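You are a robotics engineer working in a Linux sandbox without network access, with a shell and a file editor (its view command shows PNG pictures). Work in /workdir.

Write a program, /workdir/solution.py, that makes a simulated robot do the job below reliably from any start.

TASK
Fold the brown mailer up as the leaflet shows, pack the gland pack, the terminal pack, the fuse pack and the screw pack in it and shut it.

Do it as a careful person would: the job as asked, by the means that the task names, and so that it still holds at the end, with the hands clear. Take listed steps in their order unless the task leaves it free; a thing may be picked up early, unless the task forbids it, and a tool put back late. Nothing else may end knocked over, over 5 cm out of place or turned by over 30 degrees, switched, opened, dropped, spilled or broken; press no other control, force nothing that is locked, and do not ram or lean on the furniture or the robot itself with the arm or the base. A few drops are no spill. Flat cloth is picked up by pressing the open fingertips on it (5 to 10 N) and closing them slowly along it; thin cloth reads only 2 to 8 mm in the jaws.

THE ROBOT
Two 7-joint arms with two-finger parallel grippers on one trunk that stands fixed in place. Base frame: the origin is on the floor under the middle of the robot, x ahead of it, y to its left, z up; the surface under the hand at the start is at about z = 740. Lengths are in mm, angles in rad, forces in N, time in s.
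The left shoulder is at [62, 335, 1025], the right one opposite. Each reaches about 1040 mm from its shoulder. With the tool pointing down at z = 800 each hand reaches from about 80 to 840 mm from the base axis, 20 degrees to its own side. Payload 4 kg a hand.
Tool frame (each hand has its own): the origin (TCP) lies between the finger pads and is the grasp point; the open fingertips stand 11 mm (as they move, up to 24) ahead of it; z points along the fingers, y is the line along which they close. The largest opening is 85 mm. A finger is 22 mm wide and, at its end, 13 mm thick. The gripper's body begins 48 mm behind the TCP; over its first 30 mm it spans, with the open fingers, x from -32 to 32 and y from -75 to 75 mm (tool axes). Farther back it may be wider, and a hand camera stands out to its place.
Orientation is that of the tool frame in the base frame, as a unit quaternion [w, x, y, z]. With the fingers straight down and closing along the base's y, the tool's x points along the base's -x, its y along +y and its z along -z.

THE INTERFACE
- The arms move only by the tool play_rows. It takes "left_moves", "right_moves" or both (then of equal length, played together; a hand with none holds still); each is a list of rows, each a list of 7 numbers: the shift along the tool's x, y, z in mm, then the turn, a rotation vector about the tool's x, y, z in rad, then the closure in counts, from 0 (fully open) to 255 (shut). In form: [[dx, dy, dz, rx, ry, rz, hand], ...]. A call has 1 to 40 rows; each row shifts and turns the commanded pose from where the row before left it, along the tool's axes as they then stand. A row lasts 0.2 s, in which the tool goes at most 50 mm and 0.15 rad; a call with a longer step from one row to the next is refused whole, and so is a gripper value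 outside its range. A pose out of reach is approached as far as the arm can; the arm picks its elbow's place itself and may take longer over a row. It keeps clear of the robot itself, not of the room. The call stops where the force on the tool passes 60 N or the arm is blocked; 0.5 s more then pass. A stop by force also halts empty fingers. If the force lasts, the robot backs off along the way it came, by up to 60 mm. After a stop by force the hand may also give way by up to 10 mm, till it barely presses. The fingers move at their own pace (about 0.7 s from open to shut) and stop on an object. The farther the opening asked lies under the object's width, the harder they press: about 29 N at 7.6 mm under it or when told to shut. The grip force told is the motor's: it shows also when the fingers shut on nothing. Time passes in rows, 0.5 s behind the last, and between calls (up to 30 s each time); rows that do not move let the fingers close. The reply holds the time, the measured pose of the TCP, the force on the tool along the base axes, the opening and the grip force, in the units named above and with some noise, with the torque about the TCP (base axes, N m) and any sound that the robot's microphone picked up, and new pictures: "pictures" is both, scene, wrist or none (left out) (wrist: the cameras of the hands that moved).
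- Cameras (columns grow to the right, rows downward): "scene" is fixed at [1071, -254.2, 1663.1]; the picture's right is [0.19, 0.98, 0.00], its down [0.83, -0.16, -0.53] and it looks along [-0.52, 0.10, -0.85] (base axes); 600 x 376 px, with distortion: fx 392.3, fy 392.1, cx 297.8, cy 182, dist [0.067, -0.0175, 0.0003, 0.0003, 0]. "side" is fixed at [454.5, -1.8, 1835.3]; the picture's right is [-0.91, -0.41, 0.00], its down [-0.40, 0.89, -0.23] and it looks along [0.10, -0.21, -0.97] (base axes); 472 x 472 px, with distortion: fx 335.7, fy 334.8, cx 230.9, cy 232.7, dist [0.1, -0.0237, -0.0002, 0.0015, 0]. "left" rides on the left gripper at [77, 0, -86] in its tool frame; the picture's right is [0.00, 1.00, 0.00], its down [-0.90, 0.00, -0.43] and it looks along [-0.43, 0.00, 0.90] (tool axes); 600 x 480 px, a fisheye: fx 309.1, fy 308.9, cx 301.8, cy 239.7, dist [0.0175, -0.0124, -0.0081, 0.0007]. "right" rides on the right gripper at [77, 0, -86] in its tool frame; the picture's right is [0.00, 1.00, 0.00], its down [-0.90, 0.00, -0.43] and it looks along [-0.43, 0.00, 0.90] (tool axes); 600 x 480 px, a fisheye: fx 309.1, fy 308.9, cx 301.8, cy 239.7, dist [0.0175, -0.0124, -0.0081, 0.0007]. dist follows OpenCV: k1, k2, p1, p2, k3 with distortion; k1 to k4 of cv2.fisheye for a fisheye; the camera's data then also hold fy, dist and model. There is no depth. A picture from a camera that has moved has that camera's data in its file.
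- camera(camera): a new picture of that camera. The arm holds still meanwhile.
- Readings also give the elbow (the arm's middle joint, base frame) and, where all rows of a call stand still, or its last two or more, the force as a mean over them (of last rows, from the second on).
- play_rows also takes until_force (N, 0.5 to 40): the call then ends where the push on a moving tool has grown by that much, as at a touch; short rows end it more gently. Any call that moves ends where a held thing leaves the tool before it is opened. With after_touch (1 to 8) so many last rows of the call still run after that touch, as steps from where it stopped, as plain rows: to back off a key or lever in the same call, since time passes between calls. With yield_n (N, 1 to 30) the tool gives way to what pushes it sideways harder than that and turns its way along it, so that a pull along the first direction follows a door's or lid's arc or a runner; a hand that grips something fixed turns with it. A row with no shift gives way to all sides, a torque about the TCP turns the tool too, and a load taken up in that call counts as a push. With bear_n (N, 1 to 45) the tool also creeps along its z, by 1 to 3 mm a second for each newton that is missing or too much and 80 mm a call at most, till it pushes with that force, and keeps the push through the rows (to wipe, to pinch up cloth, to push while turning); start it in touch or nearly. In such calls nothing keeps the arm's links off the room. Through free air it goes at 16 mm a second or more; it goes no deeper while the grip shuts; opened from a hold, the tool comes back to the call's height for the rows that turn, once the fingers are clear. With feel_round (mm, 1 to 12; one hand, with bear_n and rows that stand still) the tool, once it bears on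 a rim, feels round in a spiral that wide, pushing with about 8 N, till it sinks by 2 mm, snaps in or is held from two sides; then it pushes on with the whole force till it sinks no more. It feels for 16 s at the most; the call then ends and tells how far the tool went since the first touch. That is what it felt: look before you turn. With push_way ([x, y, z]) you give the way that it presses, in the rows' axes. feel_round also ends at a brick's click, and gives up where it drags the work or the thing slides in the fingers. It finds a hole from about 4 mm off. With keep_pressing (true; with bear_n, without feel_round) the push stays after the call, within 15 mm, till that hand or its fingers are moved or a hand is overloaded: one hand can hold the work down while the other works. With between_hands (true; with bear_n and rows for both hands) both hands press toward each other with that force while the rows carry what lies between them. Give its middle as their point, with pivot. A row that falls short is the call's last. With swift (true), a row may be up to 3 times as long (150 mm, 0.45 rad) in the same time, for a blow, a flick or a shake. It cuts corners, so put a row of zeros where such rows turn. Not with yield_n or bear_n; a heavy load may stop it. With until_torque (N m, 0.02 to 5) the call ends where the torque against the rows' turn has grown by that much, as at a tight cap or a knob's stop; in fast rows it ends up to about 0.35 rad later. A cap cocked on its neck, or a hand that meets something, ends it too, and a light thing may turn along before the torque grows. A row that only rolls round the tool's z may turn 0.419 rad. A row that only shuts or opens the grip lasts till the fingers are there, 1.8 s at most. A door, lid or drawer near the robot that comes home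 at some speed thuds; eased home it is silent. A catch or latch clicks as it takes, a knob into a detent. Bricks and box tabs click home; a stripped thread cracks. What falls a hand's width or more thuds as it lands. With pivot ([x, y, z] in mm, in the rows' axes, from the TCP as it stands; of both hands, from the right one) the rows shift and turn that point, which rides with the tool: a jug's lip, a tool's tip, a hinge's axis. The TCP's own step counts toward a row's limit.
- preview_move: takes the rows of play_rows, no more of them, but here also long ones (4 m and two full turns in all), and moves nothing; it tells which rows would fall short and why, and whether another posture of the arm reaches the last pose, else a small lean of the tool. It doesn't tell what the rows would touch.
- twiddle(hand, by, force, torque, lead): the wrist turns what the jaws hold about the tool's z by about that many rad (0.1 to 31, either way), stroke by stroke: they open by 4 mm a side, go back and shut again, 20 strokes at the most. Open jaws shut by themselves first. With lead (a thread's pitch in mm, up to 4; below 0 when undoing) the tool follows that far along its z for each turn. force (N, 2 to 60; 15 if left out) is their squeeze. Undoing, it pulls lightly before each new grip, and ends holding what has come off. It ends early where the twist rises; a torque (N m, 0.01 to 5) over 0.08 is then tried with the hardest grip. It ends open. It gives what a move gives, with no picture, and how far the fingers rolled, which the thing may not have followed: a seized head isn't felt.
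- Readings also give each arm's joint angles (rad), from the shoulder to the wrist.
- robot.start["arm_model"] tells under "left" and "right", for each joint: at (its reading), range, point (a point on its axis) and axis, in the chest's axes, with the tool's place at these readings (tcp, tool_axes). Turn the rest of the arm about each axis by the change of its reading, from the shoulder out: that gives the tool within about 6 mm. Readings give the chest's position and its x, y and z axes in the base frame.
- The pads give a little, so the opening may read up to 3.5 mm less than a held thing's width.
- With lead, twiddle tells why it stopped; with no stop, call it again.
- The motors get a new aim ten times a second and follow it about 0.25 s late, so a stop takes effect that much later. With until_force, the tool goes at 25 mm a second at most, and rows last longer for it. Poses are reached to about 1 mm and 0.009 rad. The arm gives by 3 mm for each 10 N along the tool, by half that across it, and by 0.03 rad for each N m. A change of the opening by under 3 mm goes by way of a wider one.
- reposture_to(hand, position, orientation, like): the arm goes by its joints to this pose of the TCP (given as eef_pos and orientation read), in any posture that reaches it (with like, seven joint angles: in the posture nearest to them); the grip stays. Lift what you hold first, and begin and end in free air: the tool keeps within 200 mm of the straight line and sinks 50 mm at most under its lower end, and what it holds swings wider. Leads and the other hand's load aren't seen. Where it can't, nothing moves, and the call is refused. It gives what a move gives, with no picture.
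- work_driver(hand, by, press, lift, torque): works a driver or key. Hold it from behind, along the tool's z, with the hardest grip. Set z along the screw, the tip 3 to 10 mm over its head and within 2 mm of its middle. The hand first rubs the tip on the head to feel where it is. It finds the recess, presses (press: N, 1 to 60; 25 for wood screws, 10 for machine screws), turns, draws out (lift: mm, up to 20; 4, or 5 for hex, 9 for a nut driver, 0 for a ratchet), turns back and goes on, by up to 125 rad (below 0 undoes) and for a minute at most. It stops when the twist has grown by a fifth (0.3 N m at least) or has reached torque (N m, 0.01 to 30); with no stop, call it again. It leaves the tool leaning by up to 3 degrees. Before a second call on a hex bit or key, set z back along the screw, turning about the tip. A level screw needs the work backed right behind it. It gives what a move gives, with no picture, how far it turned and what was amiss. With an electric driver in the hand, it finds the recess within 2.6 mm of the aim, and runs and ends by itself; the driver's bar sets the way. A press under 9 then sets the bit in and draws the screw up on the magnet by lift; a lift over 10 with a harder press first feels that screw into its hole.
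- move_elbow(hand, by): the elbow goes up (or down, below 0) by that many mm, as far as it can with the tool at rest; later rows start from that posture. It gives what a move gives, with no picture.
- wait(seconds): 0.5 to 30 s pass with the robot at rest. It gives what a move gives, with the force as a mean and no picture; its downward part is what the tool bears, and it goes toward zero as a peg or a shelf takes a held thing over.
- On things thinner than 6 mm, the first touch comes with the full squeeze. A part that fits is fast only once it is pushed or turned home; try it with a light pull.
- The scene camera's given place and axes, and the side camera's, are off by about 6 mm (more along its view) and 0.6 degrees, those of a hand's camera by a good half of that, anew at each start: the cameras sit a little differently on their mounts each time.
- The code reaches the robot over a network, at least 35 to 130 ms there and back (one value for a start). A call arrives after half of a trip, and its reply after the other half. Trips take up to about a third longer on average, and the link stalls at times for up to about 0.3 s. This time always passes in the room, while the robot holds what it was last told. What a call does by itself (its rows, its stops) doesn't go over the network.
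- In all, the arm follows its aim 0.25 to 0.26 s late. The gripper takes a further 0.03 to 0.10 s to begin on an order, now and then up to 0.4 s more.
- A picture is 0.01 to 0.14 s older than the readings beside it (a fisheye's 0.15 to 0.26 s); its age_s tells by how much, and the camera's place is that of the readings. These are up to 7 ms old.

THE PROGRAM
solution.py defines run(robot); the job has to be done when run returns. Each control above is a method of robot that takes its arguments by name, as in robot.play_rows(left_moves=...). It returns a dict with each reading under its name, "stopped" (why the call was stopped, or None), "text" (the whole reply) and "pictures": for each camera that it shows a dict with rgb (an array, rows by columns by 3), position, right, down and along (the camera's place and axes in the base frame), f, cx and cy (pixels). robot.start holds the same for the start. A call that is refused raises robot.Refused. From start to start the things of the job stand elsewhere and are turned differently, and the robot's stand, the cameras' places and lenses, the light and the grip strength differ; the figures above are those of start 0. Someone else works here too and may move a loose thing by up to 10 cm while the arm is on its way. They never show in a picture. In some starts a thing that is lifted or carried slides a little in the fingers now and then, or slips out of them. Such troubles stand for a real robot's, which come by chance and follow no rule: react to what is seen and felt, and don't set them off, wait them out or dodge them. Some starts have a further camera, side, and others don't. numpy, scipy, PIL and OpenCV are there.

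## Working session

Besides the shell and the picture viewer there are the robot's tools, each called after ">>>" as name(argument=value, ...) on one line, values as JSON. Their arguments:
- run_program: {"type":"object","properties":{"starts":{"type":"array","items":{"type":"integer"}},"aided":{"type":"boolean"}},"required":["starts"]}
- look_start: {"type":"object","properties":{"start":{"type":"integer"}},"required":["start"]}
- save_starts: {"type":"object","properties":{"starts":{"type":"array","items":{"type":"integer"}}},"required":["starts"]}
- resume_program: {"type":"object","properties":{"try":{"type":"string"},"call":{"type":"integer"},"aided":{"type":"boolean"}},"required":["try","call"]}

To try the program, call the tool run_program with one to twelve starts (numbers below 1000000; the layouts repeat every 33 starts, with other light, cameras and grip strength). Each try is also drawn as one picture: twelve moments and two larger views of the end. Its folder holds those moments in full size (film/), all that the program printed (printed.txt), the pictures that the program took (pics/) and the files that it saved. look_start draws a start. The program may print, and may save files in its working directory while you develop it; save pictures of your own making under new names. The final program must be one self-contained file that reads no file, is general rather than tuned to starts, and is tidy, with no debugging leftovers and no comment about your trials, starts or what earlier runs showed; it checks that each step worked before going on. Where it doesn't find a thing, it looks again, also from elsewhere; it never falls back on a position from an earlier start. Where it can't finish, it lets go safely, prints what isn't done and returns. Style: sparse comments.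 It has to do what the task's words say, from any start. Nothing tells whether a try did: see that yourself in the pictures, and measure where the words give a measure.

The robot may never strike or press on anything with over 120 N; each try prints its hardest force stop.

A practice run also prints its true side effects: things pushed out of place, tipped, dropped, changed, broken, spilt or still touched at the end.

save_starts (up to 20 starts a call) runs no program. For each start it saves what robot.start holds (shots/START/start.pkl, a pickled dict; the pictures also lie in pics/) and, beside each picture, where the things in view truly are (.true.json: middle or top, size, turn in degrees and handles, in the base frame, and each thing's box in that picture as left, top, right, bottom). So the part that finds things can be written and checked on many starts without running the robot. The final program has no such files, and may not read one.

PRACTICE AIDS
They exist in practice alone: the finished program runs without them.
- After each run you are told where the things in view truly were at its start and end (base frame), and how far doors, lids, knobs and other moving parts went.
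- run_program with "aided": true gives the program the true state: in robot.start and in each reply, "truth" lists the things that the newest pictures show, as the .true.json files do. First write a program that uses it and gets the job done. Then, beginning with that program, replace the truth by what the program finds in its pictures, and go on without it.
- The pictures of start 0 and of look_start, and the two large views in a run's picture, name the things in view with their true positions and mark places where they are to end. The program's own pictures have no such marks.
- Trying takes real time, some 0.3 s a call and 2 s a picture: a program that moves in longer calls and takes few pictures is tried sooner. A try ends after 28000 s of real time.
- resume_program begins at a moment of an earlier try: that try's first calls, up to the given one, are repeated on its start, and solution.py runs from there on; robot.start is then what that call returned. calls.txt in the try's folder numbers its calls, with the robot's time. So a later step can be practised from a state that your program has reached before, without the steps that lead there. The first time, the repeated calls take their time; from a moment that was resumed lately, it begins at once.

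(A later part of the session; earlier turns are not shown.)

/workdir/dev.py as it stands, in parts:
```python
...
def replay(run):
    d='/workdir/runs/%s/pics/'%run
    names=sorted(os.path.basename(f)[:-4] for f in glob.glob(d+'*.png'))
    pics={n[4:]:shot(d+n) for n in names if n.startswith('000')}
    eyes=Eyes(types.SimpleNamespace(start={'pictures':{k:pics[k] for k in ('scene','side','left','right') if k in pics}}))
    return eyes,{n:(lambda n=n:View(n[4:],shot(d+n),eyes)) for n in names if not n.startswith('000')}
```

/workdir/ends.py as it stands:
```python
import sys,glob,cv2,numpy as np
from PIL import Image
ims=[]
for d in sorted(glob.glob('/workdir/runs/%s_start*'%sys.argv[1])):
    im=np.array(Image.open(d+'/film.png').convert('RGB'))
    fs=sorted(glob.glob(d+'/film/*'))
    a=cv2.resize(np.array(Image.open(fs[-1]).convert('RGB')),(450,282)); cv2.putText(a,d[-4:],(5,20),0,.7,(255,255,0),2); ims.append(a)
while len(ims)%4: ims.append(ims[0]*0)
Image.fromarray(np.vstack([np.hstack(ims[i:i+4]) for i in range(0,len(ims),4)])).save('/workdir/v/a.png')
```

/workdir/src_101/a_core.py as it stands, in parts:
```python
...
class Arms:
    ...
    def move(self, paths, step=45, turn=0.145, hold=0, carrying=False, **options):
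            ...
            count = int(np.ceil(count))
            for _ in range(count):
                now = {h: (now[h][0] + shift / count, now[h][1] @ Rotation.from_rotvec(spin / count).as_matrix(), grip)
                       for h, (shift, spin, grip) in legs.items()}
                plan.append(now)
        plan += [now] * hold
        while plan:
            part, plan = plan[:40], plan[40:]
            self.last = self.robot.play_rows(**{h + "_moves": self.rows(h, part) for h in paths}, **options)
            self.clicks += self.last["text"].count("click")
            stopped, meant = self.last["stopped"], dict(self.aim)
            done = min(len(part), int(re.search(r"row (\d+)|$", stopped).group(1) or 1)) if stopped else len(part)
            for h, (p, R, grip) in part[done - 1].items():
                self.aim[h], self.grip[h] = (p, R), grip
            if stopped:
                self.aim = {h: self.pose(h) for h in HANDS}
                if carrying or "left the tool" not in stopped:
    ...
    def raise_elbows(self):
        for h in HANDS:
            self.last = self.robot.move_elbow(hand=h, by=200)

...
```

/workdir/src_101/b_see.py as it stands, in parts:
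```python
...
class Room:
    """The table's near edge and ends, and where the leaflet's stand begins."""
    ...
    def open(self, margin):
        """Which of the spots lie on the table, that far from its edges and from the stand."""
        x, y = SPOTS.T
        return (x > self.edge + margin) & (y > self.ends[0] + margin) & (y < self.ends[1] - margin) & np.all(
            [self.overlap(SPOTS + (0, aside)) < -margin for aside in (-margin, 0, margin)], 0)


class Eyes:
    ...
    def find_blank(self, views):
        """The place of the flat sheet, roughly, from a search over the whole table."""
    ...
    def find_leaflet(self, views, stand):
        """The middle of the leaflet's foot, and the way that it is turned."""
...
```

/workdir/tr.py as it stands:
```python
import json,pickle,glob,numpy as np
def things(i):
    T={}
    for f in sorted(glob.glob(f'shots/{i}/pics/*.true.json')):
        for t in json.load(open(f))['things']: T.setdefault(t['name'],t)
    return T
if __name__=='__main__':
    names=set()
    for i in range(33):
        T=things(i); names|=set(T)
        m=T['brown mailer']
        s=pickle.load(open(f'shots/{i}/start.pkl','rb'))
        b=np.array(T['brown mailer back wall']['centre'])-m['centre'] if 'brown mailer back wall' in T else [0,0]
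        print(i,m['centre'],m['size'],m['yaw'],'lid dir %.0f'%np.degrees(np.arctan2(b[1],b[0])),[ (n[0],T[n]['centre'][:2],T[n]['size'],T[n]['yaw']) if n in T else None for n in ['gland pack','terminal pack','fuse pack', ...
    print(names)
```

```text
truly, parts that move: brown mailer left front ear turns from 90 (shut) to 0 (open) degrees: -0 at the start, -27.9 to 159.9 on the way, 90.1 at the end; brown mailer left inner wall turns from 90 (shut) to 0 (open) degrees: 0 at the start, 0 to 109.3 on the way, 87.4 at the end; brown mailer left wall top turns from 90 (shut) to 0 (open) degrees: 0 at the start, -0.5 to 98.1 on the way, 92.2 at the end; brown mailer left outer wall turns from 90 (shut) to 0 (open) degrees: 0 at the start, -0.2 to 90.5 on the way, 89.6 at the end; brown mailer tuck flap turns from 90 (shut) to 0 (open) degrees: -0 at the start, -0 to 130.5 on the way, 86.1 at the end; brown mailer right lid wing turns from 90 (shut) to 0 (open) degrees: 0 at the start, -0.6 to 95.5 on the way, 89 at the end; brown mailer lid turns from 90 (shut) to 0 (open) degrees: 0 at the start, 0 to 93.2 on the way, 93.2 at the end; brown mailer front wall turns from 90 (shut) to 0 (open) degrees: 0 at the start, 0 to 147 on the way, 91.2 at the end
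The mailer is folded, packed and shut.

start 1039: the program ran to its end; ended at 663 s after 368 calls; force stops 0; side effects: none; picture: runs/104_start1039/film.png
truly, at the start (base frame, mm): brown mailer middle [599.0, -20.0, 741.0], turned 4.0 degrees; gland pack middle [636.0, 352.0, 751.0], turned 162.0 degrees; brown mailer inside top [598.0, -16.0, 743.0], turned 4.0 degrees; terminal pack middle [600.0, -247.0, 750.0], turned -162.0 degrees; fuse pack middle [436.0, 231.0, 749.0], turned 123.0 degrees; screw pack middle [569.0, -397.0, 749.0], turned -37.0 degrees; brown mailer left lid wing middle [470.0, 162.0, 741.0], turned to 0.0 degrees (shut 90.0, open 0.0); brown mailer lid middle [585.0, 169.0, 741.0], turned to 0.0 degrees (shut 90.0, open 0.0); brown mailer tuck flap middle [579.0, 259.0, 741.0], turned to -0.0 degrees (shut 90.0, open 0.0); brown mailer left front ear middle [477.0, -123.0, 741.0], turned to -0.0 degrees (shut 90.0, open 0.0); brown mailer left back ear middle [464.0, 64.0, 741.0], turned to 0.0 degrees (shut 90.0, open 0.0); brown mailer back wall middle [592.0, 75.0, 741.0], turned to -0.0 degrees (shut 90.0, open 0.0); brown mailer front wall middle [606.0, -115.0, 741.0], turned to 0.0 degrees (shut 90.0, open 0.0); brown mailer right lid wing middle [700.0, 178.0, 741.0], turned to 0.0 degrees (shut 90.0, open 0.0); brown mailer left outer wall middle [464.0, -30.0, 741.0], turned to -0.0 degrees (shut 90.0, open 0.0); brown mailer left wall top middle [429.0, -32.0, 741.0], turned to -0.0 degrees (shut 90.0, open 0.0)
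truly, at the end (base frame, mm): brown mailer middle [467.0, 1.0, 741.0], turned 91.0 degrees; brown mailer right wall top middle [466.0, 101.0, 805.0], turned to 88.8 degrees (shut 90.0, open 0.0); brown mailer left wall top middle [468.0, -99.0, 804.0], turned to 92.0 degrees (shut 90.0, open 0.0); brown mailer right outer wall middle [466.0, 104.0, 773.0], turned to 89.6 degrees (shut 90.0, open 0.0); brown mailer left outer wall middle [468.0, -103.0, 773.0], turned to 89.6 degrees (shut 90.0, open 0.0); brown mailer right lid wing middle [463.0, 93.0, 781.0], turned to 89.0 degrees (shut 90.0, open 0.0); brown mailer right inner wall middle [466.0, 97.0, 774.0], turned to 90.6 degrees (shut 90.0, open 0.0); brown mailer left lid wing middle [465.0, -92.0, 781.0], turned to 88.7 degrees (shut 90.0, open 0.0); brown mailer right front ear middle [501.0, 101.0, 771.0], turned to 89.6 degrees (shut 90.0, open 0.0); brown mailer left inner wall middle [468.0, -96.0, 773.0], turned to 87.6 degrees (shut 90.0, open 0.0); brown mailer lid middle [462.0, 1.0, 805.0], turned to 92.7 degrees (shut 90.0, open 0.0); brown mailer back wall middle [401.0, 0.0, 773.0], turned to 86.9 degrees (shut 90.0, open 0.0); brown mailer tuck flap middle [526.0, 1.0, 777.0], turned to 86.7 degrees (shut 90.0, open 0.0); brown mailer front wall middle [530.0, 1.0, 773.0], turned to 91.2 degrees (shut 90.0, open 0.0)
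truly, parts that move: brown mailer left lid wing turns from 90 (shut) to 0 (open) degrees: 0 at the start, 0 to 94.4 on the way, 88.7 at the end; brown mailer lid turns from 90 (shut) to 0 (open) degrees: 0 at the start, -1 to 92.7 on the way, 92.7 at the end; brown mailer tuck flap turns from 90 (shut) to 0 (open) degrees: -0 at the start, -0 to 128 on the way, 86.7 at the end; brown mailer left front ear turns from 90 (shut) to 0 (open) degrees: -0 at the start, -27.9 to 157.7 on the way, 89.5 at the end; brown mailer left back ear turns from 90 (shut) to 0 (open) degrees: 0 at the start, -28.9 to 157.6 on the way, 89.6 at the end; brown mailer back wall turns from 90 (shut) to 0 (open) degrees: -0 at the start, -0.1 to 148.2 on the way, 86.9 at the end; brown mailer front wall turns from 90 (shut) to 0 (open) degrees: 0 at the start, 0 to 147 on the way, 91.2 at the end; brown mailer right lid wing turns from 90 (shut) to 0 (open) degrees: 0 at the start, -0.3 to 94.5 on the way, 89 at the end
The mailer is folded, packed and shut.

start 1040: the program ran to its end; ended at 1008 s after 527 calls; force stops 0; side effects: none; picture: runs/104_start1040/film.png
truly, at the start (base frame, mm): brown mailer middle [560.0, -3.0, 742.0], turned -53.0 degrees; gland pack middle [401.0, 307.0, 751.0], turned 3.0 degrees; brown mailer inside top [563.0, -1.0, 743.0], turned -53.0 degrees; terminal pack middle [396.0, -143.0, 750.0], turned 79.0 degrees; fuse pack middle [494.0, 343.0, 749.0], turned -98.0 degrees; screw pack middle [502.0, -322.0, 749.0], turned 42.0 degrees; brown mailer right front ear middle [561.0, -162.0, 742.0], turned to 0.7 degrees (shut 90.0, open 0.0); brown mailer left inner wall middle [437.0, 161.0, 742.0], turned to 0.1 degrees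 (shut 90.0, open 0.0); brown mailer left wall top middle [458.0, 133.0, 742.0], turned to -0.1 degrees (shut 90.0, open 0.0); brown mailer front wall middle [483.0, -60.0, 742.0], turned to 0.1 degrees (shut 90.0, open 0.0); brown mailer left back ear middle [558.0, 156.0, 742.0], turned to -0.2 degrees (shut 90.0, open 0.0); brown mailer right outer wall middle [640.0, -111.0, 742.0], turned to 0.4 degrees (shut 90.0, open 0.0); brown mailer left outer wall middle [479.0, 105.0, 742.0], turned to -0.4 degrees (shut 90.0, open 0.0); brown mailer right wall top middle [661.0, -139.0, 742.0], turned to 0.1 degrees (shut 90.0, open 0.0); brown mailer left lid wing middle [643.0, 204.0, 745.0], turned to 0.0 degrees (shut 90.0, open 0.0); brown mailer right inner wall middle [682.0, -167.0, 742.0], turned to 0.1 degrees (shut 90.0, open 0.0)
truly, at the end (base frame, mm): brown mailer left wall top middle [464.0, -100.0, 804.0], turned to 90.5 degrees (shut 90.0, open 0.0); brown mailer right wall top middle [475.0, 100.0, 804.0], turned to 93.3 degrees (shut 90.0, open 0.0); brown mailer left outer wall middle [464.0, -103.0, 773.0], turned to 89.6 degrees (shut 90.0, open 0.0); brown mailer right outer wall middle [476.0, 103.0, 773.0], turned to 89.6 degrees (shut 90.0, open 0.0); brown mailer left lid wing middle [461.0, -93.0, 780.0], turned to 87.9 degrees (shut 90.0, open 0.0); brown mailer left inner wall middle [465.0, -97.0, 773.0], turned to 89.9 degrees (shut 90.0, open 0.0); brown mailer right lid wing middle [471.0, 92.0, 780.0], turned to 89.0 degrees (shut 90.0, open 0.0); brown mailer right inner wall middle [475.0, 96.0, 773.0], turned to 86.0 degrees (shut 90.0, open 0.0); brown mailer lid middle [465.0, 0.0, 804.0], turned to 94.0 degrees (shut 90.0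, open 0.0); brown mailer back wall middle [404.0, 4.0, 773.0], turned to 86.5 degrees (shut 90.0, open 0.0); brown mailer tuck flap middle [529.0, -3.0, 775.0], turned to 85.3 degrees (shut 90.0, open 0.0); brown mailer front wall middle [533.0, -4.0, 773.0], turned to 91.2 degrees (shut 90.0, open 0.0)
truly, parts that move: brown mailer right front ear turns from 90 (shut) to 0 (open) degrees: 0.7 at the start, -27.9 to 161.1 on the way, 89.6 at the end; brown mailer left inner wall turns from 90 (shut) to 0 (open) degrees: 0.1 at the start, 0 to 108 on the way, 89.9 at the end; brown mailer left wall top turns from 90 (shut) to 0 (open) degrees: -0.1 at the start, -0.4 to 98.1 on the way, 90.5 at the end; brown mailer front wall turns from 90 (shut) to 0 (open) degrees: 0.1 at the start, 0 to 146.8 on the way, 91.2 at the end; brown mailer left back ear turns from 90 (shut) to 0 (open) degrees: -0.2 at the start, -46.3 to 163 on the way, 90 at the end; brown mailer right outer wall turns from 90 (shut) to 0 (open) degrees: 0.4 at the start, 0 to 90.4 on the way, 89.6 at the end; brown mailer left outer wall turns from 90 (shut) to 0 (open) degrees: -0.4 at the start, -1.1 to 90.5 on the way, 89.6 at the end; brown mailer right wall top turns from 90 (shut) to 0 (open) degrees: 0.1 at the start, -0.1 to 98.6 on the way, 93.3 at the end
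The mailer is folded, packed and shut.

start 1041: the program ran to its end; ended at 668 s after 368 calls; force stops 0; side effects: none; picture: runs/104_start1041/film.png
truly, at the start (base frame, mm): brown mailer middle [500.0, -7.0, 742.0], turned 18.0 degrees; gland pack middle [507.0, 345.0, 751.0], turned -37.0 degrees; brown mailer inside top [498.0, -3.0, 743.0], turned 18.0 degrees; terminal pack middle [372.0, -362.0, 750.0], turned -13.0 degrees; fuse pack middle [477.0, 481.0, 749.0], turned 174.0 degrees; screw pack middle [580.0, -378.0, 749.0], turned 27.0 degrees; brown mailer front wall middle [530.0, -98.0, 742.0], turned to 0.2 degrees (shut 90.0, open 0.0); brown mailer right lid wing middle [549.0, 210.0, 742.0], turned to 0.0 degrees (shut 90.0, open 0.0); brown mailer left front ear middle [407.0, -137.0, 742.0], turned to 0.0 degrees (shut 90.0, open 0.0); brown mailer tuck flap middle [411.0, 258.0, 742.0], turned to 0.0 degrees (shut 90.0, open 0.0); brown mailer lid middle [440.0, 173.0, 742.0], turned to 0.0 degrees (shut 90.0, open 0.0); brown mailer right back ear middle [592.0, 123.0, 742.0], turned to -0.0 degrees (shut 90.0, open 0.0); brown mailer left outer wall middle [372.0, -50.0, 742.0], turned to -0.0 degrees (shut 90.0, open 0.0); brown mailer right front ear middle [652.0, -56.0, 742.0], turned to 0.1 degrees (shut 90.0, open 0.0); brown mailer back wall middle [470.0, 84.0, 742.0], turned to -0.0 degrees (shut 90.0, open 0.0); brown mailer left wall top middle [339.0, -61.0, 742.0], turned to 0.0 degrees (shut 90.0, open 0.0)
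truly, at the end (base frame, mm): brown mailer middle [469.0, 1.0, 741.0], turned 89.0 degrees; brown mailer right wall top middle [471.0, 101.0, 804.0], turned to 92.0 degrees (shut 90.0, open 0.0); brown mailer left wall top middle [468.0, -99.0, 804.0], turned to 92.4 degrees (shut 90.0, open 0.0); brown mailer right outer wall middle [471.0, 105.0, 773.0], turned to 89.6 degrees (shut 90.0, open 0.0); brown mailer left outer wall middle [468.0, -102.0, 773.0], turned to 89.6 degrees (shut 90.0, open 0.0); brown mailer right lid wing middle [466.0, 94.0, 781.0], turned to 89.0 degrees (shut 90.0, open 0.0); brown mailer left lid wing middle [463.0, -91.0, 781.0], turned to 88.7 degrees (shut 90.0, open 0.0); brown mailer right inner wall middle [471.0, 98.0, 773.0], turned to 87.4 degrees (shut 90.0, open 0.0); brown mailer left inner wall middle [468.0, -95.0, 773.0], turned to 87.2 degrees (shut 90.0, open 0.0); brown mailer right front ear middle [505.0, 101.0, 771.0], turned to 89.6 degrees (shut 90.0, open 0.0); brown mailer lid middle [464.0, 1.0, 804.0], turned to 93.9 degrees (shut 90.0, open 0.0); brown mailer back wall middle [403.0, 2.0, 773.0], turned to 86.3 degrees (shut 90.0, open 0.0); brown mailer tuck flap middle [528.0, 0.0, 776.0], turned to 85.4 degrees (shut 90.0, open 0.0); brown mailer front wall middle [533.0, 0.0, 773.0], turned to 91.2 degrees (shut 90.0, open 0.0); leaflet middle [799.0, 185.0, 873.0], turned -74.0 degrees
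truly, parts that move: brown mailer front wall turns from 90 (shut) to 0 (open) degrees: 0.2 at the start, 0 to 147.1 on the way, 91.2 at the end; brown mailer right lid wing turns from 90 (shut) to 0 (open) degrees: 0 at the start, -0.4 to 94.7 on the way, 89 at the end; brown mailer left front ear turns from 90 (shut) to 0 (open) degrees: 0 at the start, -27.9 to 156.4 on the way, 90 at the end; brown mailer tuck flap turns from 90 (shut) to 0 (open) degrees: 0 at the start, -0.2 to 131.1 on the way, 85.4 at the end; brown mailer lid turns from 90 (shut) to 0 (open) degrees: 0 at the start, 0 to 93.9 on the way, 93.9 at the end; brown mailer right back ear turns from 90 (shut) to 0 (open) degrees: -0 at the start, -45.2 to 154.8 on the way, 89.5 at the end; brown mailer left outer wall turns from 90 (shut) to 0 (open) degrees: -0 at the start, -0.1 to 90.4 on the way, 89.6 at the end; brown mailer right front ear turns from 90 (shut) to 0 (open) degrees: 0.1 at the start, -27.9 to 158.8 on the way, 89.6 at the end
The mailer is folded, packed and shut.

start 1042: the program ran to its end; ended at 703 s after 381 calls; force stops 0; side effects: none; picture: runs/104_start1042/film.png
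truly, at the start (base frame, mm): brown mailer middle [617.0, 48.0, 741.0], turned -171.0 degrees; gland pack middle [437.0, 203.0, 751.0], turned -121.0 degrees; brown mailer inside top [618.0, 44.0, 743.0], turned -171.0 degrees; terminal pack middle [394.0, -380.0, 750.0], turned -118.0 degrees; fuse pack middle [479.0, 381.0, 749.0], turned 57.0 degrees; screw pack middle [378.0, -232.0, 749.0], turned 174.0 degrees; brown mailer right front ear middle [476.0, 122.0, 741.0], turned to -0.0 degrees (shut 90.0, open 0.0); brown mailer right lid wing middle [532.0, -158.0, 741.0], turned to 0.0 degrees (shut 90.0, open 0.0); brown mailer right back ear middle [504.0, -64.0, 741.0], turned to 0.0 degrees (shut 90.0, open 0.0); brown mailer right wall top middle [449.0, 22.0, 741.0], turned to 0.0 degrees (shut 90.0, open 0.0); brown mailer right outer wall middle [484.0, 28.0, 741.0], turned to 0.0 degrees (shut 90.0, open 0.0); brown mailer right inner wall middle [415.0, 17.0, 741.0], turned to 0.0 degrees (shut 90.0, open 0.0); brown mailer front wall middle [603.0, 142.0, 741.0], turned to 0.0 degrees (shut 90.0, open 0.0); brown mailer lid middle [646.0, -139.0, 741.0], turned to 0.0 degrees (shut 90.0, open 0.0); brown mailer back wall middle [632.0, -46.0, 741.0], turned to -0.0 degrees (shut 90.0, open 0.0); brown mailer tuck flap middle [660.0, -228.0, 741.0], turned to -0.0 degrees (shut 90.0, open 0.0)
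truly, at the end (base frame, mm): brown mailer middle [467.0, 0.0, 741.0], turned 93.0 degrees; brown mailer right wall top middle [462.0, 100.0, 804.0], turned to 90.5 degrees (shut 90.0, open 0.0); brown mailer left wall top middle [472.0, -100.0, 804.0], turned to 92.3 degrees (shut 90.0, open 0.0); brown mailer right outer wall middle [462.0, 104.0, 773.0], turned to 89.6 degrees (shut 90.0, open 0.0); brown mailer left outer wall middle [472.0, -103.0, 773.0], turned to 89.6 degrees (shut 90.0, open 0.0); brown mailer left lid wing middle [468.0, -92.0, 781.0], turned to 88.8 degrees (shut 90.0, open 0.0); brown mailer right lid wing middle [459.0, 92.0, 781.0], turned to 89.0 degrees (shut 90.0, open 0.0); brown mailer right inner wall middle [463.0, 97.0, 773.0], turned to 88.8 degrees (shut 90.0, open 0.0); brown mailer left inner wall middle [472.0, -96.0, 773.0], turned to 87.1 degrees (shut 90.0, open 0.0); brown mailer right front ear middle [497.0, 102.0, 771.0], turned to 89.6 degrees (shut 90.0, open 0.0); brown mailer lid middle [462.0, 0.0, 805.0], turned to 93.0 degrees (shut 90.0, open 0.0); brown mailer back wall middle [401.0, -3.0, 773.0], turned to 86.5 degrees (shut 90.0, open 0.0); brown mailer tuck flap middle [526.0, 3.0, 777.0], turned to 86.3 degrees (shut 90.0, open 0.0); brown mailer front wall middle [531.0, 3.0, 773.0], turned to 91.0 degrees (shut 90.0, open 0.0)
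truly, parts that move: brown mailer right front ear turns from 90 (shut) to 0 (open) degrees: -0 at the start, -27.9 to 161.1 on the way, 89.6 at the end; brown mailer right lid wing turns from 90 (shut) to 0 (open) degrees: 0 at the start, -0.5 to 96.2 on the way, 89 at the end; brown mailer right back ear turns from 90 (shut) to 0 (open) degrees: 0 at the start, -41.4 to 153 on the way, 89.5 at the end; brown mailer right wall top turns from 90 (shut) to 0 (open) degrees: 0 at the start, 0 to 98.4 on the way, 90.5 at the end; brown mailer right outer wall turns from 90 (shut) to 0 (open) degrees: 0 at the start, 0 to 90.5 on the way, 89.6 at the end; brown mailer right inner wall turns from 90 (shut) to 0 (open) degrees: 0 at the start, 0 to 109.1 on the way, 88.8 at the end; brown mailer front wall turns from 90 (shut) to 0 (open) degrees: 0 at the start, 0 to 146.9 on the way, 91 at the end; brown mailer lid turns from 90 (shut) to 0 (open) degrees: 0 at the start, 0 to 93 on the way, 93 at the end
The mailer is folded, packed and shut.

start 1043: the program ran to its end; ended at 692 s after 383 calls; force stops 0; side effects: none; picture: runs/104_start1043/film.png
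truly, at the start (base frame, mm): brown mailer middle [437.0, -33.0, 741.0], turned -69.0 degrees; gland pack middle [513.0, 200.0, 751.0], turned 32.0 degrees; brown mailer inside top [441.0, -31.0, 743.0], turned -69.0 degrees; terminal pack middle [401.0, -300.0, 750.0], turned 8.0 degrees; fuse pack middle [315.0, 366.0, 749.0], turned -2.0 degrees; screw pack middle [636.0, -440.0, 749.0], turned -120.0 degrees; brown mailer right wall top middle [498.0, -191.0, 741.0], turned to 0.0 degrees (shut 90.0, open 0.0); brown mailer right inner wall middle [510.0, -223.0, 741.0], turned to 0.0 degrees (shut 90.0, open 0.0); brown mailer right outer wall middle [485.0, -159.0, 741.0], turned to 0.0 degrees (shut 90.0, open 0.0); brown mailer right front ear middle [395.0, -186.0, 741.0], turned to -0.0 degrees (shut 90.0, open 0.0); brown mailer right back ear middle [571.0, -119.0, 741.0], turned to 0.0 degrees (shut 90.0, open 0.0); brown mailer right lid wing middle [657.0, -73.0, 741.0], turned to 0.0 degrees (shut 90.0, open 0.0); brown mailer front wall middle [348.0, -67.0, 741.0], turned to 0.0 degrees (shut 90.0, open 0.0); brown mailer back wall middle [527.0, 1.0, 741.0], turned to -0.0 degrees (shut 90.0, open 0.0); brown mailer left back ear middle [479.0, 121.0, 741.0], turned to 0.0 degrees (shut 90.0, open 0.0); brown mailer left outer wall middle [389.0, 93.0, 741.0], turned to 0.0 degrees (shut 90.0, open 0.0)
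truly, at the end (base frame, mm): brown mailer middle [467.0, 3.0, 741.0], turned 90.0 degrees; brown mailer right wall top middle [467.0, 103.0, 805.0], turned to 89.9 degrees (shut 90.0, open 0.0); brown mailer left wall top middle [466.0, -97.0, 804.0], turned to 92.0 degrees (shut 90.0, open 0.0); brown mailer right outer wall middle [467.0, 106.0, 773.0], turned to 89.6 degrees (shut 90.0, open 0.0); brown mailer left outer wall middle [466.0, -101.0, 773.0], turned to 89.6 degrees (shut 90.0, open 0.0); brown mailer right lid wing middle [464.0, 95.0, 781.0], turned to 89.0 degrees (shut 90.0, open 0.0); brown mailer left lid wing middle [463.0, -90.0, 781.0], turned to 88.8 degrees (shut 90.0, open 0.0); brown mailer right inner wall middle [467.0, 99.0, 774.0], turned to 89.5 degrees (shut 90.0, open 0.0); brown mailer lid middle [462.0, 3.0, 805.0], turned to 92.5 degrees (shut 90.0, open 0.0); brown mailer back wall middle [401.0, 3.0, 773.0], turned to 87.1 degrees (shut 90.0, open 0.0); brown mailer tuck flap middle [526.0, 2.0, 777.0], turned to 86.9 degrees (shut 90.0, open 0.0); brown mailer front wall middle [530.0, 2.0, 773.0], turned to 91.2 degrees (shut 90.0, open 0.0)
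truly, parts that move: brown mailer right wall top turns from 90 (shut) to 0 (open) degrees: 0 at the start, 0 to 98.3 on the way, 89.9 at the end; brown mailer right inner wall turns from 90 (shut) to 0 (open) degrees: 0 at the start, 0 to 109.5 on the way, 89.5 at the end; brown mailer right outer wall turns from 90 (shut) to 0 (open) degrees: 0 at the start, 0 to 90.5 on the way, 89.6 at the end; brown mailer right front ear turns from 90 (shut) to 0 (open) degrees: -0 at the start, -27.9 to 160.2 on the way, 89.6 at the end; brown mailer right back ear turns from 90 (shut) to 0 (open) degrees: 0 at the start, -28.8 to 155.1 on the way, 89.5 at the end; brown mailer right lid wing turns from 90 (shut) to 0 (open) degrees: 0 at the start, -0.4 to 94.4 on the way, 89 at the end; brown mailer front wall turns from 90 (shut) to 0 (open) degrees: 0 at the start, 0 to 146.9 on the way, 91.2 at the end; brown mailer back wall turns from 90 (shut) to 0 (open) degrees: -0 at the start, -0 to 148.2 on the way, 87.1 at the end
The mailer is folded, packed and shut.

start 1044: the program ran to its end; ended at 813 s after 487 calls; force stops 0; side effects: none; picture: runs/104_start1044/film.png
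truly, at the start (base frame, mm): brown mailer middle [487.0, 82.0, 741.0], turned -56.0 degrees; gland pack middle [461.0, 369.0, 751.0], turned 17.0 degrees; brown mailer inside top [491.0, 84.0, 743.0], turned -56.0 degrees; terminal pack middle [675.0, -175.0, 750.0], turned 4.0 degrees; fuse pack middle [561.0, 390.0, 749.0], turned -65.0 degrees; screw pack middle [429.0, -153.0, 749.0], turned -43.0 degrees; brown mailer left lid wing middle [580.0, 285.0, 741.0], turned to 0.0 degrees (shut 90.0, open 0.0); brown mailer right front ear middle [482.0, -77.0, 741.0], turned to -0.0 degrees (shut 90.0, open 0.0); brown mailer right inner wall middle [602.0, -87.0, 741.0], turned to 0.0 degrees (shut 90.0, open 0.0); brown mailer right wall top middle [583.0, -58.0, 741.0], turned to 0.0 degrees (shut 90.0, open 0.0); brown mailer left back ear middle [493.0, 241.0, 741.0], turned to 0.0 degrees (shut 90.0, open 0.0); brown mailer right outer wall middle [563.0, -29.0, 741.0], turned to 0.0 degrees (shut 90.0, open 0.0); brown mailer left inner wall middle [372.0, 251.0, 741.0], turned to 0.0 degrees (shut 90.0, open 0.0); brown mailer left wall top middle [392.0, 222.0, 741.0], turned to 0.0 degrees (shut 90.0, open 0.0); brown mailer lid middle [644.0, 189.0, 741.0], turned to -0.0 degrees (shut 90.0, open 0.0); brown mailer tuck flap middle [718.0, 240.0, 741.0], turned to -0.0 degrees (shut 90.0, open 0.0)
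truly, at the end (base frame, mm): brown mailer middle [467.0, 1.0, 741.0], turned 90.0 degrees; brown mailer right wall top middle [467.0, 101.0, 804.0], turned to 90.8 degrees (shut 90.0, open 0.0); brown mailer left wall top middle [467.0, -100.0, 804.0], turned to 90.6 degrees (shut 90.0, open 0.0); brown mailer right outer wall middle [467.0, 104.0, 773.0], turned to 89.6 degrees (shut 90.0, open 0.0); brown mailer left outer wall middle [467.0, -103.0, 773.0], turned to 89.6 degrees (shut 90.0, open 0.0); brown mailer right lid wing middle [463.0, 93.0, 781.0], turned to 89.0 degrees (shut 90.0, open 0.0); brown mailer right inner wall middle [467.0, 97.0, 773.0], turned to 88.6 degrees (shut 90.0, open 0.0); brown mailer left lid wing middle [464.0, -92.0, 781.0], turned to 88.5 degrees (shut 90.0, open 0.0); brown mailer left inner wall middle [467.0, -96.0, 773.0], turned to 89.2 degrees (shut 90.0, open 0.0); brown mailer right front ear middle [502.0, 101.0, 771.0], turned to 89.6 degrees (shut 90.0, open 0.0); brown mailer lid middle [462.0, 1.0, 805.0], turned to 93.0 degrees (shut 90.0, open 0.0); brown mailer back wall middle [401.0, 1.0, 773.0], turned to 86.8 degrees (shut 90.0, open 0.0); brown mailer tuck flap middle [526.0, 1.0, 777.0], turned to 86.4 degrees (shut 90.0, open 0.0); brown mailer front wall middle [531.0, 1.0, 773.0], turned to 91.2 degrees (shut 90.0, open 0.0)
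truly, parts that move: brown mailer left lid wing turns from 90 (shut) to 0 (open) degrees: 0 at the start, -0.3 to 95 on the way, 88.5 at the end; brown mailer right front ear turns from 90 (shut) to 0 (open) degrees: -0 at the start, -27.9 to 158.6 on the way, 89.6 at the end; brown mailer right inner wall turns from 90 (shut) to 0 (open) degrees: 0 at the start, 0 to 108.9 on the way, 88.6 at the end; brown mailer right wall top turns from 90 (shut) to 0 (open) degrees: 0 at the start, 0 to 98.6 on the way, 90.8 at the end; brown mailer left back ear turns from 90 (shut) to 0 (open) degrees: 0 at the start, -43.5 to 155.1 on the way, 90 at the end; brown mailer right outer wall turns from 90 (shut) to 0 (open) degrees: 0 at the start, 0 to 90.4 on the way, 89.6 at the end; brown mailer left inner wall turns from 90 (shut) to 0 (open) degrees: 0 at the start, 0 to 109.1 on the way, 89.2 at the end; brown mailer left wall top turns from 90 (shut) to 0 (open) degrees: 0 at the start, -0.4 to 98.7 on the way, 90.6 at the end
The mailer is folded, packed and shut.

start 1045: the program ran to its end; ended at 699 s after 390 calls; force stops 0; side effects: none; picture: runs/104_start1045/film.png
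truly, at the start (base frame, mm): brown mailer middle [423.0, 16.0, 741.0], turned -110.0 degrees; gland pack middle [342.0, 358.0, 751.0], turned -87.0 degrees; brown mailer inside top [426.0, 15.0, 743.0], turned -110.0 degrees; terminal pack middle [543.0, -368.0, 750.0], turned 92.0 degrees; fuse pack middle [624.0, 240.0, 749.0], turned 141.0 degrees; screw pack middle [328.0, -343.0, 749.0], turned 17.0 degrees; brown mailer left wall top middle [480.0, 176.0, 741.0], turned to 0.0 degrees (shut 90.0, open 0.0); brown mailer left inner wall middle [491.0, 208.0, 741.0], turned to 0.0 degrees (shut 90.0, open 0.0); brown mailer left outer wall middle [468.0, 143.0, 741.0], turned to 0.0 degrees (shut 90.0, open 0.0); brown mailer left back ear middle [555.0, 105.0, 741.0], turned to 0.0 degrees (shut 90.0, open 0.0); brown mailer right lid wing middle [563.0, -157.0, 741.0], turned to 0.0 degrees (shut 90.0, open 0.0); brown mailer right back ear middle [468.0, -137.0, 741.0], turned to 0.0 degrees (shut 90.0, open 0.0); brown mailer left front ear middle [377.0, 169.0, 741.0], turned to -0.0 degrees (shut 90.0, open 0.0); brown mailer left lid wing middle [641.0, 60.0, 741.0], turned to 0.0 degrees (shut 90.0, open 0.0); brown mailer back wall middle [513.0, -16.0, 741.0], turned to -0.0 degrees (shut 90.0, open 0.0); brown mailer right outer wall middle [377.0, -111.0, 741.0], turned to 0.0 degrees (shut 90.0, open 0.0)
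truly, at the end (base frame, mm): brown mailer left wall top middle [466.0, -100.0, 805.0], turned to 89.9 degrees (shut 90.0, open 0.0); brown mailer right wall top middle [470.0, 100.0, 804.0], turned to 92.1 degrees (shut 90.0, open 0.0); brown mailer left outer wall middle [466.0, -103.0, 773.0], turned to 89.6 degrees (shut 90.0, open 0.0); brown mailer right outer wall middle [470.0, 104.0, 773.0], turned to 89.6 degrees (shut 90.0, open 0.0); brown mailer left lid wing middle [463.0, -92.0, 781.0], turned to 88.3 degrees (shut 90.0, open 0.0); brown mailer right lid wing middle [467.0, 93.0, 781.0], turned to 89.0 degrees (shut 90.0, open 0.0); brown mailer left inner wall middle [466.0, -97.0, 773.0], turned to 90.0 degrees (shut 90.0, open 0.0); brown mailer right inner wall middle [470.0, 97.0, 773.0], turned to 87.2 degrees (shut 90.0, open 0.0); brown mailer lid middle [464.0, 0.0, 804.0], turned to 92.8 degrees (shut 90.0, open 0.0); brown mailer back wall middle [403.0, 1.0, 773.0], turned to 87.4 degrees (shut 90.0, open 0.0); brown mailer tuck flap middle [527.0, -1.0, 776.0], turned to 86.7 degrees (shut 90.0, open 0.0); brown mailer front wall middle [531.0, -1.0, 773.0], turned to 91.2 degrees (shut 90.0, open 0.0)
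truly, parts that move: brown mailer left wall top turns from 90 (shut) to 0 (open) degrees: 0 at the start, -0.5 to 98.3 on the way, 89.9 at the end; brown mailer left inner wall turns from 90 (shut) to 0 (open) degrees: 0 at the start, 0 to 108.5 on the way, 90 at the end; brown mailer left outer wall turns from 90 (shut) to 0 (open) degrees: 0 at the start, 0 to 90.4 on the way, 89.6 at the end; brown mailer left back ear turns from 90 (shut) to 0 (open) degrees: 0 at the start, -31.7 to 155.2 on the way, 89.6 at the end; brown mailer right lid wing turns from 90 (shut) to 0 (open) degrees: 0 at the start, -0.8 to 94.4 on the way, 89 at the end; brown mailer right back ear turns from 90 (shut) to 0 (open) degrees: 0 at the start, -31.7 to 155.2 on the way, 89.5 at the end; brown mailer left front ear turns from 90 (shut) to 0 (open) degrees: -0 at the start, -27.9 to 157 on the way, 89.5 at the end; brown mailer left lid wing turns from 90 (shut) to 0 (open) degrees: 0 at the start, -0.3 to 94.6 on the way, 88.3 at the end
The mailer is folded, packed and shut.

start 1046: the program ran to its end; ended at 1365 s after 693 calls; force stops 2, the hardest at 65 N; side effects: none; picture: runs/104_start1046/film.png
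truly, at the start (base frame, mm): brown mailer middle [519.0, -58.0, 742.0], turned -71.0 degrees; gland pack middle [565.0, 323.0, 751.0], turned 124.0 degrees; brown mailer inside top [523.0, -57.0, 744.0], turned -71.0 degrees; terminal pack middle [465.0, -302.0, 750.0], turned 41.0 degrees; fuse pack middle [510.0, 239.0, 749.0], turned -21.0 degrees; screw pack middle [619.0, -413.0, 749.0], turned -49.0 degrees; brown mailer left back ear middle [566.0, 94.0, 742.0], turned to -0.0 degrees (shut 90.0, open 0.0); brown mailer left wall top middle [464.0, 102.0, 742.0], turned to 0.0 degrees (shut 90.0, open 0.0); brown mailer left outer wall middle [475.0, 69.0, 742.0], turned to 0.2 degrees (shut 90.0, open 0.0); brown mailer left inner wall middle [453.0, 135.0, 742.0], turned to 0.0 degrees (shut 90.0, open 0.0); brown mailer right front ear middle [472.0, -211.0, 742.0], turned to -0.0 degrees (shut 90.0, open 0.0); brown mailer left lid wing middle [662.0, 113.0, 743.0], turned to -0.0 degrees (shut 90.0, open 0.0); brown mailer right wall top middle [575.0, -219.0, 742.0], turned to -0.0 degrees (shut 90.0, open 0.0); brown mailer right inner wall middle [586.0, -251.0, 742.0], turned to 0.1 degrees (shut 90.0, open 0.0); brown mailer right outer wall middle [564.0, -186.0, 742.0], turned to -0.5 degrees (shut 90.0, open 0.0); brown mailer left front ear middle [388.0, 33.0, 742.0], turned to 0.5 degrees (shut 90.0, open 0.0)
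truly, at the end (base frame, mm): brown mailer right wall top middle [478.0, 100.0, 804.0], turned to 93.0 degrees (shut 90.0, open 0.0); brown mailer left wall top middle [471.0, -100.0, 804.0], turned to 91.2 degrees (shut 90.0, open 0.0); brown mailer right lid wing middle [475.0, 93.0, 780.0], turned to 89.0 degrees (shut 90.0, open 0.0); brown mailer right outer wall middle [478.0, 104.0, 773.0], turned to 89.6 degrees (shut 90.0, open 0.0); brown mailer left lid wing middle [469.0, -92.0, 780.0], turned to 88.8 degrees (shut 90.0, open 0.0); brown mailer left outer wall middle [471.0, -103.0, 773.0], turned to 89.6 degrees (shut 90.0, open 0.0); brown mailer right inner wall middle [478.0, 96.0, 773.0], turned to 86.4 degrees (shut 90.0, open 0.0); brown mailer left inner wall middle [472.0, -96.0, 773.0], turned to 88.3 degrees (shut 90.0, open 0.0); brown mailer lid middle [471.0, 0.0, 804.0], turned to 92.9 degrees (shut 90.0, open 0.0); brown mailer back wall middle [410.0, 2.0, 773.0], turned to 87.6 degrees (shut 90.0, open 0.0); brown mailer tuck flap middle [534.0, -2.0, 775.0], turned to 86.5 degrees (shut 90.0, open 0.0); brown mailer front wall middle [538.0, -2.0, 773.0], turned to 91.2 degrees (shut 90.0, open 0.0); leaflet middle [840.0, -145.0, 873.0], turned -110.0 degrees
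truly, parts that move: brown mailer left back ear turns from 90 (shut) to 0 (open) degrees: -0 at the start, -45.8 to 157.1 on the way, 90 at the end; brown mailer left wall top turns from 90 (shut) to 0 (open) degrees: 0 at the start, -0.4 to 98.2 on the way, 91.2 at the end; brown mailer left outer wall turns from 90 (shut) to 0 (open) degrees: 0.2 at the start, -0.1 to 90.5 on the way, 89.6 at the end; brown mailer left inner wall turns from 90 (shut) to 0 (open) degrees: 0 at the start, 0 to 109.7 on the way, 88.3 at the end; brown mailer right front ear turns from 90 (shut) to 0 (open) degrees: -0 at the start, -28.3 to 159.7 on the way, 89.6 at the end; brown mailer left lid wing turns from 90 (shut) to 0 (open) degrees: -0 at the start, -0.5 to 94.6 on the way, 88.8 at the end; brown mailer right wall top turns from 90 (shut) to 0 (open) degrees: -0 at the start, -7.4 to 98.7 on the way, 93 at the end; brown mailer right inner wall turns from 90 (shut) to 0 (open) degrees: 0.1 at the start, -6.7 to 108.7 on the way, 86.4 at the end
Stopped: the leaflet isn't where it stood. Not done: leave the leaflet where it stood.

start 1047: the program ran to its end; ended at 772 s after 428 calls; force stops 0; side effects: none; picture: runs/104_start1047/film.png
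truly, at the start (base frame, mm): brown mailer middle [421.0, 114.0, 741.0], turned -113.0 degrees; gland pack middle [644.0, 291.0, 751.0], turned 93.0 degrees; brown mailer inside top [424.0, 113.0, 743.0], turned -113.0 degrees; terminal pack middle [488.0, -200.0, 750.0], turned 173.0 degrees; fuse pack middle [363.0, 377.0, 749.0], turned 2.0 degrees; screw pack middle [406.0, -235.0, 749.0], turned -96.0 degrees; brown mailer left wall top middle [487.0, 270.0, 741.0], turned to 0.0 degrees (shut 90.0, open 0.0); brown mailer left outer wall middle [473.0, 238.0, 741.0], turned to 0.0 degrees (shut 90.0, open 0.0); brown mailer left inner wall middle [500.0, 302.0, 741.0], turned to 0.0 degrees (shut 90.0, open 0.0); brown mailer left front ear middle [384.0, 269.0, 741.0], turned to -0.0 degrees (shut 90.0, open 0.0); brown mailer left back ear middle [558.0, 196.0, 741.0], turned to 0.0 degrees (shut 90.0, open 0.0); brown mailer front wall middle [333.0, 151.0, 741.0], turned to 0.0 degrees (shut 90.0, open 0.0); brown mailer back wall middle [509.0, 77.0, 741.0], turned to -0.0 degrees (shut 90.0, open 0.0); brown mailer left lid wing middle [641.0, 146.0, 741.0], turned to 0.0 degrees (shut 90.0, open 0.0); brown mailer right wall top middle [354.0, -42.0, 741.0], turned to 0.0 degrees (shut 90.0, open 0.0); brown mailer right inner wall middle [341.0, -74.0, 741.0], turned to 0.0 degrees (shut 90.0, open 0.0)
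truly, at the end (base frame, mm): brown mailer right wall top middle [470.0, 101.0, 804.0], turned to 92.7 degrees (shut 90.0, open 0.0); brown mailer left wall top middle [467.0, -99.0, 804.0], turned to 92.3 degrees (shut 90.0, open 0.0); brown mailer right outer wall middle [470.0, 105.0, 773.0], turned to 89.6 degrees (shut 90.0, open 0.0); brown mailer left outer wall middle [467.0, -102.0, 773.0], turned to 89.6 degrees (shut 90.0, open 0.0); brown mailer right lid wing middle [466.0, 94.0, 781.0], turned to 89.0 degrees (shut 90.0, open 0.0); brown mailer left lid wing middle [463.0, -91.0, 781.0], turned to 88.6 degrees (shut 90.0, open 0.0); brown mailer right inner wall middle [470.0, 98.0, 773.0], turned to 86.7 degrees (shut 90.0, open 0.0); brown mailer left inner wall middle [467.0, -95.0, 773.0], turned to 87.4 degrees (shut 90.0, open 0.0); brown mailer right front ear middle [505.0, 101.0, 771.0], turned to 89.6 degrees (shut 90.0, open 0.0); brown mailer lid middle [463.0, 1.0, 804.0], turned to 93.3 degrees (shut 90.0, open 0.0); brown mailer back wall middle [403.0, 2.0, 773.0], turned to 86.8 degrees (shut 90.0, open 0.0); brown mailer tuck flap middle [527.0, 0.0, 776.0], turned to 86.0 degrees (shut 90.0, open 0.0); brown mailer front wall middle [532.0, 0.0, 773.0], turned to 91.2 degrees (shut 90.0, open 0.0)
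truly, parts that move: brown mailer left wall top turns from 90 (shut) to 0 (open) degrees: 0 at the start, -0.5 to 98.2 on the way, 92.3 at the end; brown mailer left outer wall turns from 90 (shut) to 0 (open) degrees: 0 at the start, -0.2 to 90.5 on the way, 89.6 at the end; brown mailer left inner wall turns from 90 (shut) to 0 (open) degrees: 0 at the start, 0 to 110 on the way, 87.4 at the end; brown mailer left front ear turns from 90 (shut) to 0 (open) degrees: -0 at the start, -27.9 to 160.5 on the way, 90 at the end; brown mailer left back ear turns from 90 (shut) to 0 (open) degrees: 0 at the start, -31.2 to 159.3 on the way, 90 at the end; brown mailer front wall turns from 90 (shut) to 0 (open) degrees: 0 at the start, 0 to 147.1 on the way, 91.2 at the end; brown mailer back wall turns from 90 (shut) to 0 (open) degrees: -0 at the start, -0 to 148.8 on the way, 86.8 at the end; brown mailer left lid wing turns from 90 (shut) to 0 (open) degrees: 0 at the start, -1.3 to 93.5 on the way, 88.6 at the end
The mailer is folded, packed and shut.
```

```bash
cd /workdir && python3 ends.py 104 && python3 - <<'E'
from PIL import Image
import glob
o=Image.new('RGB',(1440,900))
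for r,run in enumerate(('104_start1046','104_start1040','101_start1029')):
    f=sorted(glob.glob(f'/workdir/runs/{run}/film/*'))
    a=Image.open(f[0]).convert('RGB').resize((480,300)); b=Image.open(f[11]).convert('RGB').resize((480,300))
    o.paste(a,(0,300*r)); o.paste(b,(480,300*r)); o.paste(Image.blend(a,b,0.5),(960,300*r))
o.save('/workdir/v/b.png')
E
cat > /tmp/c.py <<'E'
import sys; sys.path.insert(0,'/workdir')
exec(open('/workdir/dev.py').read())
eyes,V=replay(sys.argv[1])
first=eyes.first
place=eyes.find_blank(first); room=Room(first,place)
print('home',eyes.find_leaflet(first,room.stand),room.stand,room.edge)
names=sorted(V)[-22:]
for a,b in zip(names,names[1:]):
    if a.endswith('left') and b.endswith('right'): print(a,eyes.find_leaflet([V[a](),V[b]()],room.stand))
E
timeout 200 python3 /tmp/c.py 104_start1046; tail -100 runs/104_start1046/calls.txt | awk '{print $2,$4}' | tr '\n' ' ' | sed 's/play_rows/p/g;s/camera/C/g;s/move_elbow/E/g;s/wait/w/g'
```

```text
home [ 767.9 -127.5  -14. ] 725 345
646_left [ 899.6 -112.5  -35.8]
654_left [ 938.  -135.   -25.3]
662_left [ 971.  -180.   -14.5]
673_left [ 986.6 -193.5  -12.3]
683_left [ 980.  -219.   -13.3]
693_left [ 986.6  -197.25  -10.3 ]
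704_left [ 986.  -195.    -8.3]
714_left [ 950.6 -315.   -16. ]
724_left [ 986. -195.   -7.]
739_left [ 755.  -112.5  -20. ]
1119.8 C 1119.9 C 1120.0 C 1120.1 C 1124.5 p 1126.7 p 1129.6 p 1129.7 C 1129.8 C 1133.6 p 1136.2 p 1142.5 p 1144.0 p 1146.2 p 1149.4 p 1149.5 C 1149.6 C 1152.6 p 1155.5 p 1161.7 p 1163.2 p 1166.4 p 1170.1 p 1170.2 C 1170.3 C 1173.4 p 1176.5 p 1180.9 p 1182.5 p 1185.9 p 1187.8 reposture_to 1191.2 p 1194.2 p 1194.2 C 1194.3 C 1197.4 p 1201.1 p 1204.4 p 1206.0 p 1209.3 p 1212.6 reposture_to 1215.2 p 1218.2 p 1218.3 C 1218.4 C 1221.3 p 1224.5 p 1227.2 p 1229.0 p 1232.4 p 1233.6 reposture_to 1236.6 p 1239.6 p 1239.6 C 1239.7 C 1242.7 p 1245.9 p 1249.3 p 1250.9 p 1254.4 p 1255.3 reposture_to 1258.0 p 1261.0 p 1261.1 C 1261.2 C 1264.2 p 1267.4 p 1270.6 p 1272.2 p 1275.5 p 1276.4 reposture_to 1278.9 p 1281.9 p 1282.0 C 1282.1 C 1285.1 p 1288.2 p 1291.5 p 1293.1 p 1296.5 p 1298.9 reposture_to 1302.0 p 1305.0 p 1305.0 C 1305.1 C 1308.2 p 1311.8 p 1317.0 p 1319.2 p 1332.6 p 1335.4 p 1339.8 p 1342.5 p 1343.9 p 1358.1 reposture_to 1359.9 p 1362.8 p 1362.9 C 1363.0 C 1364.7 p 
```

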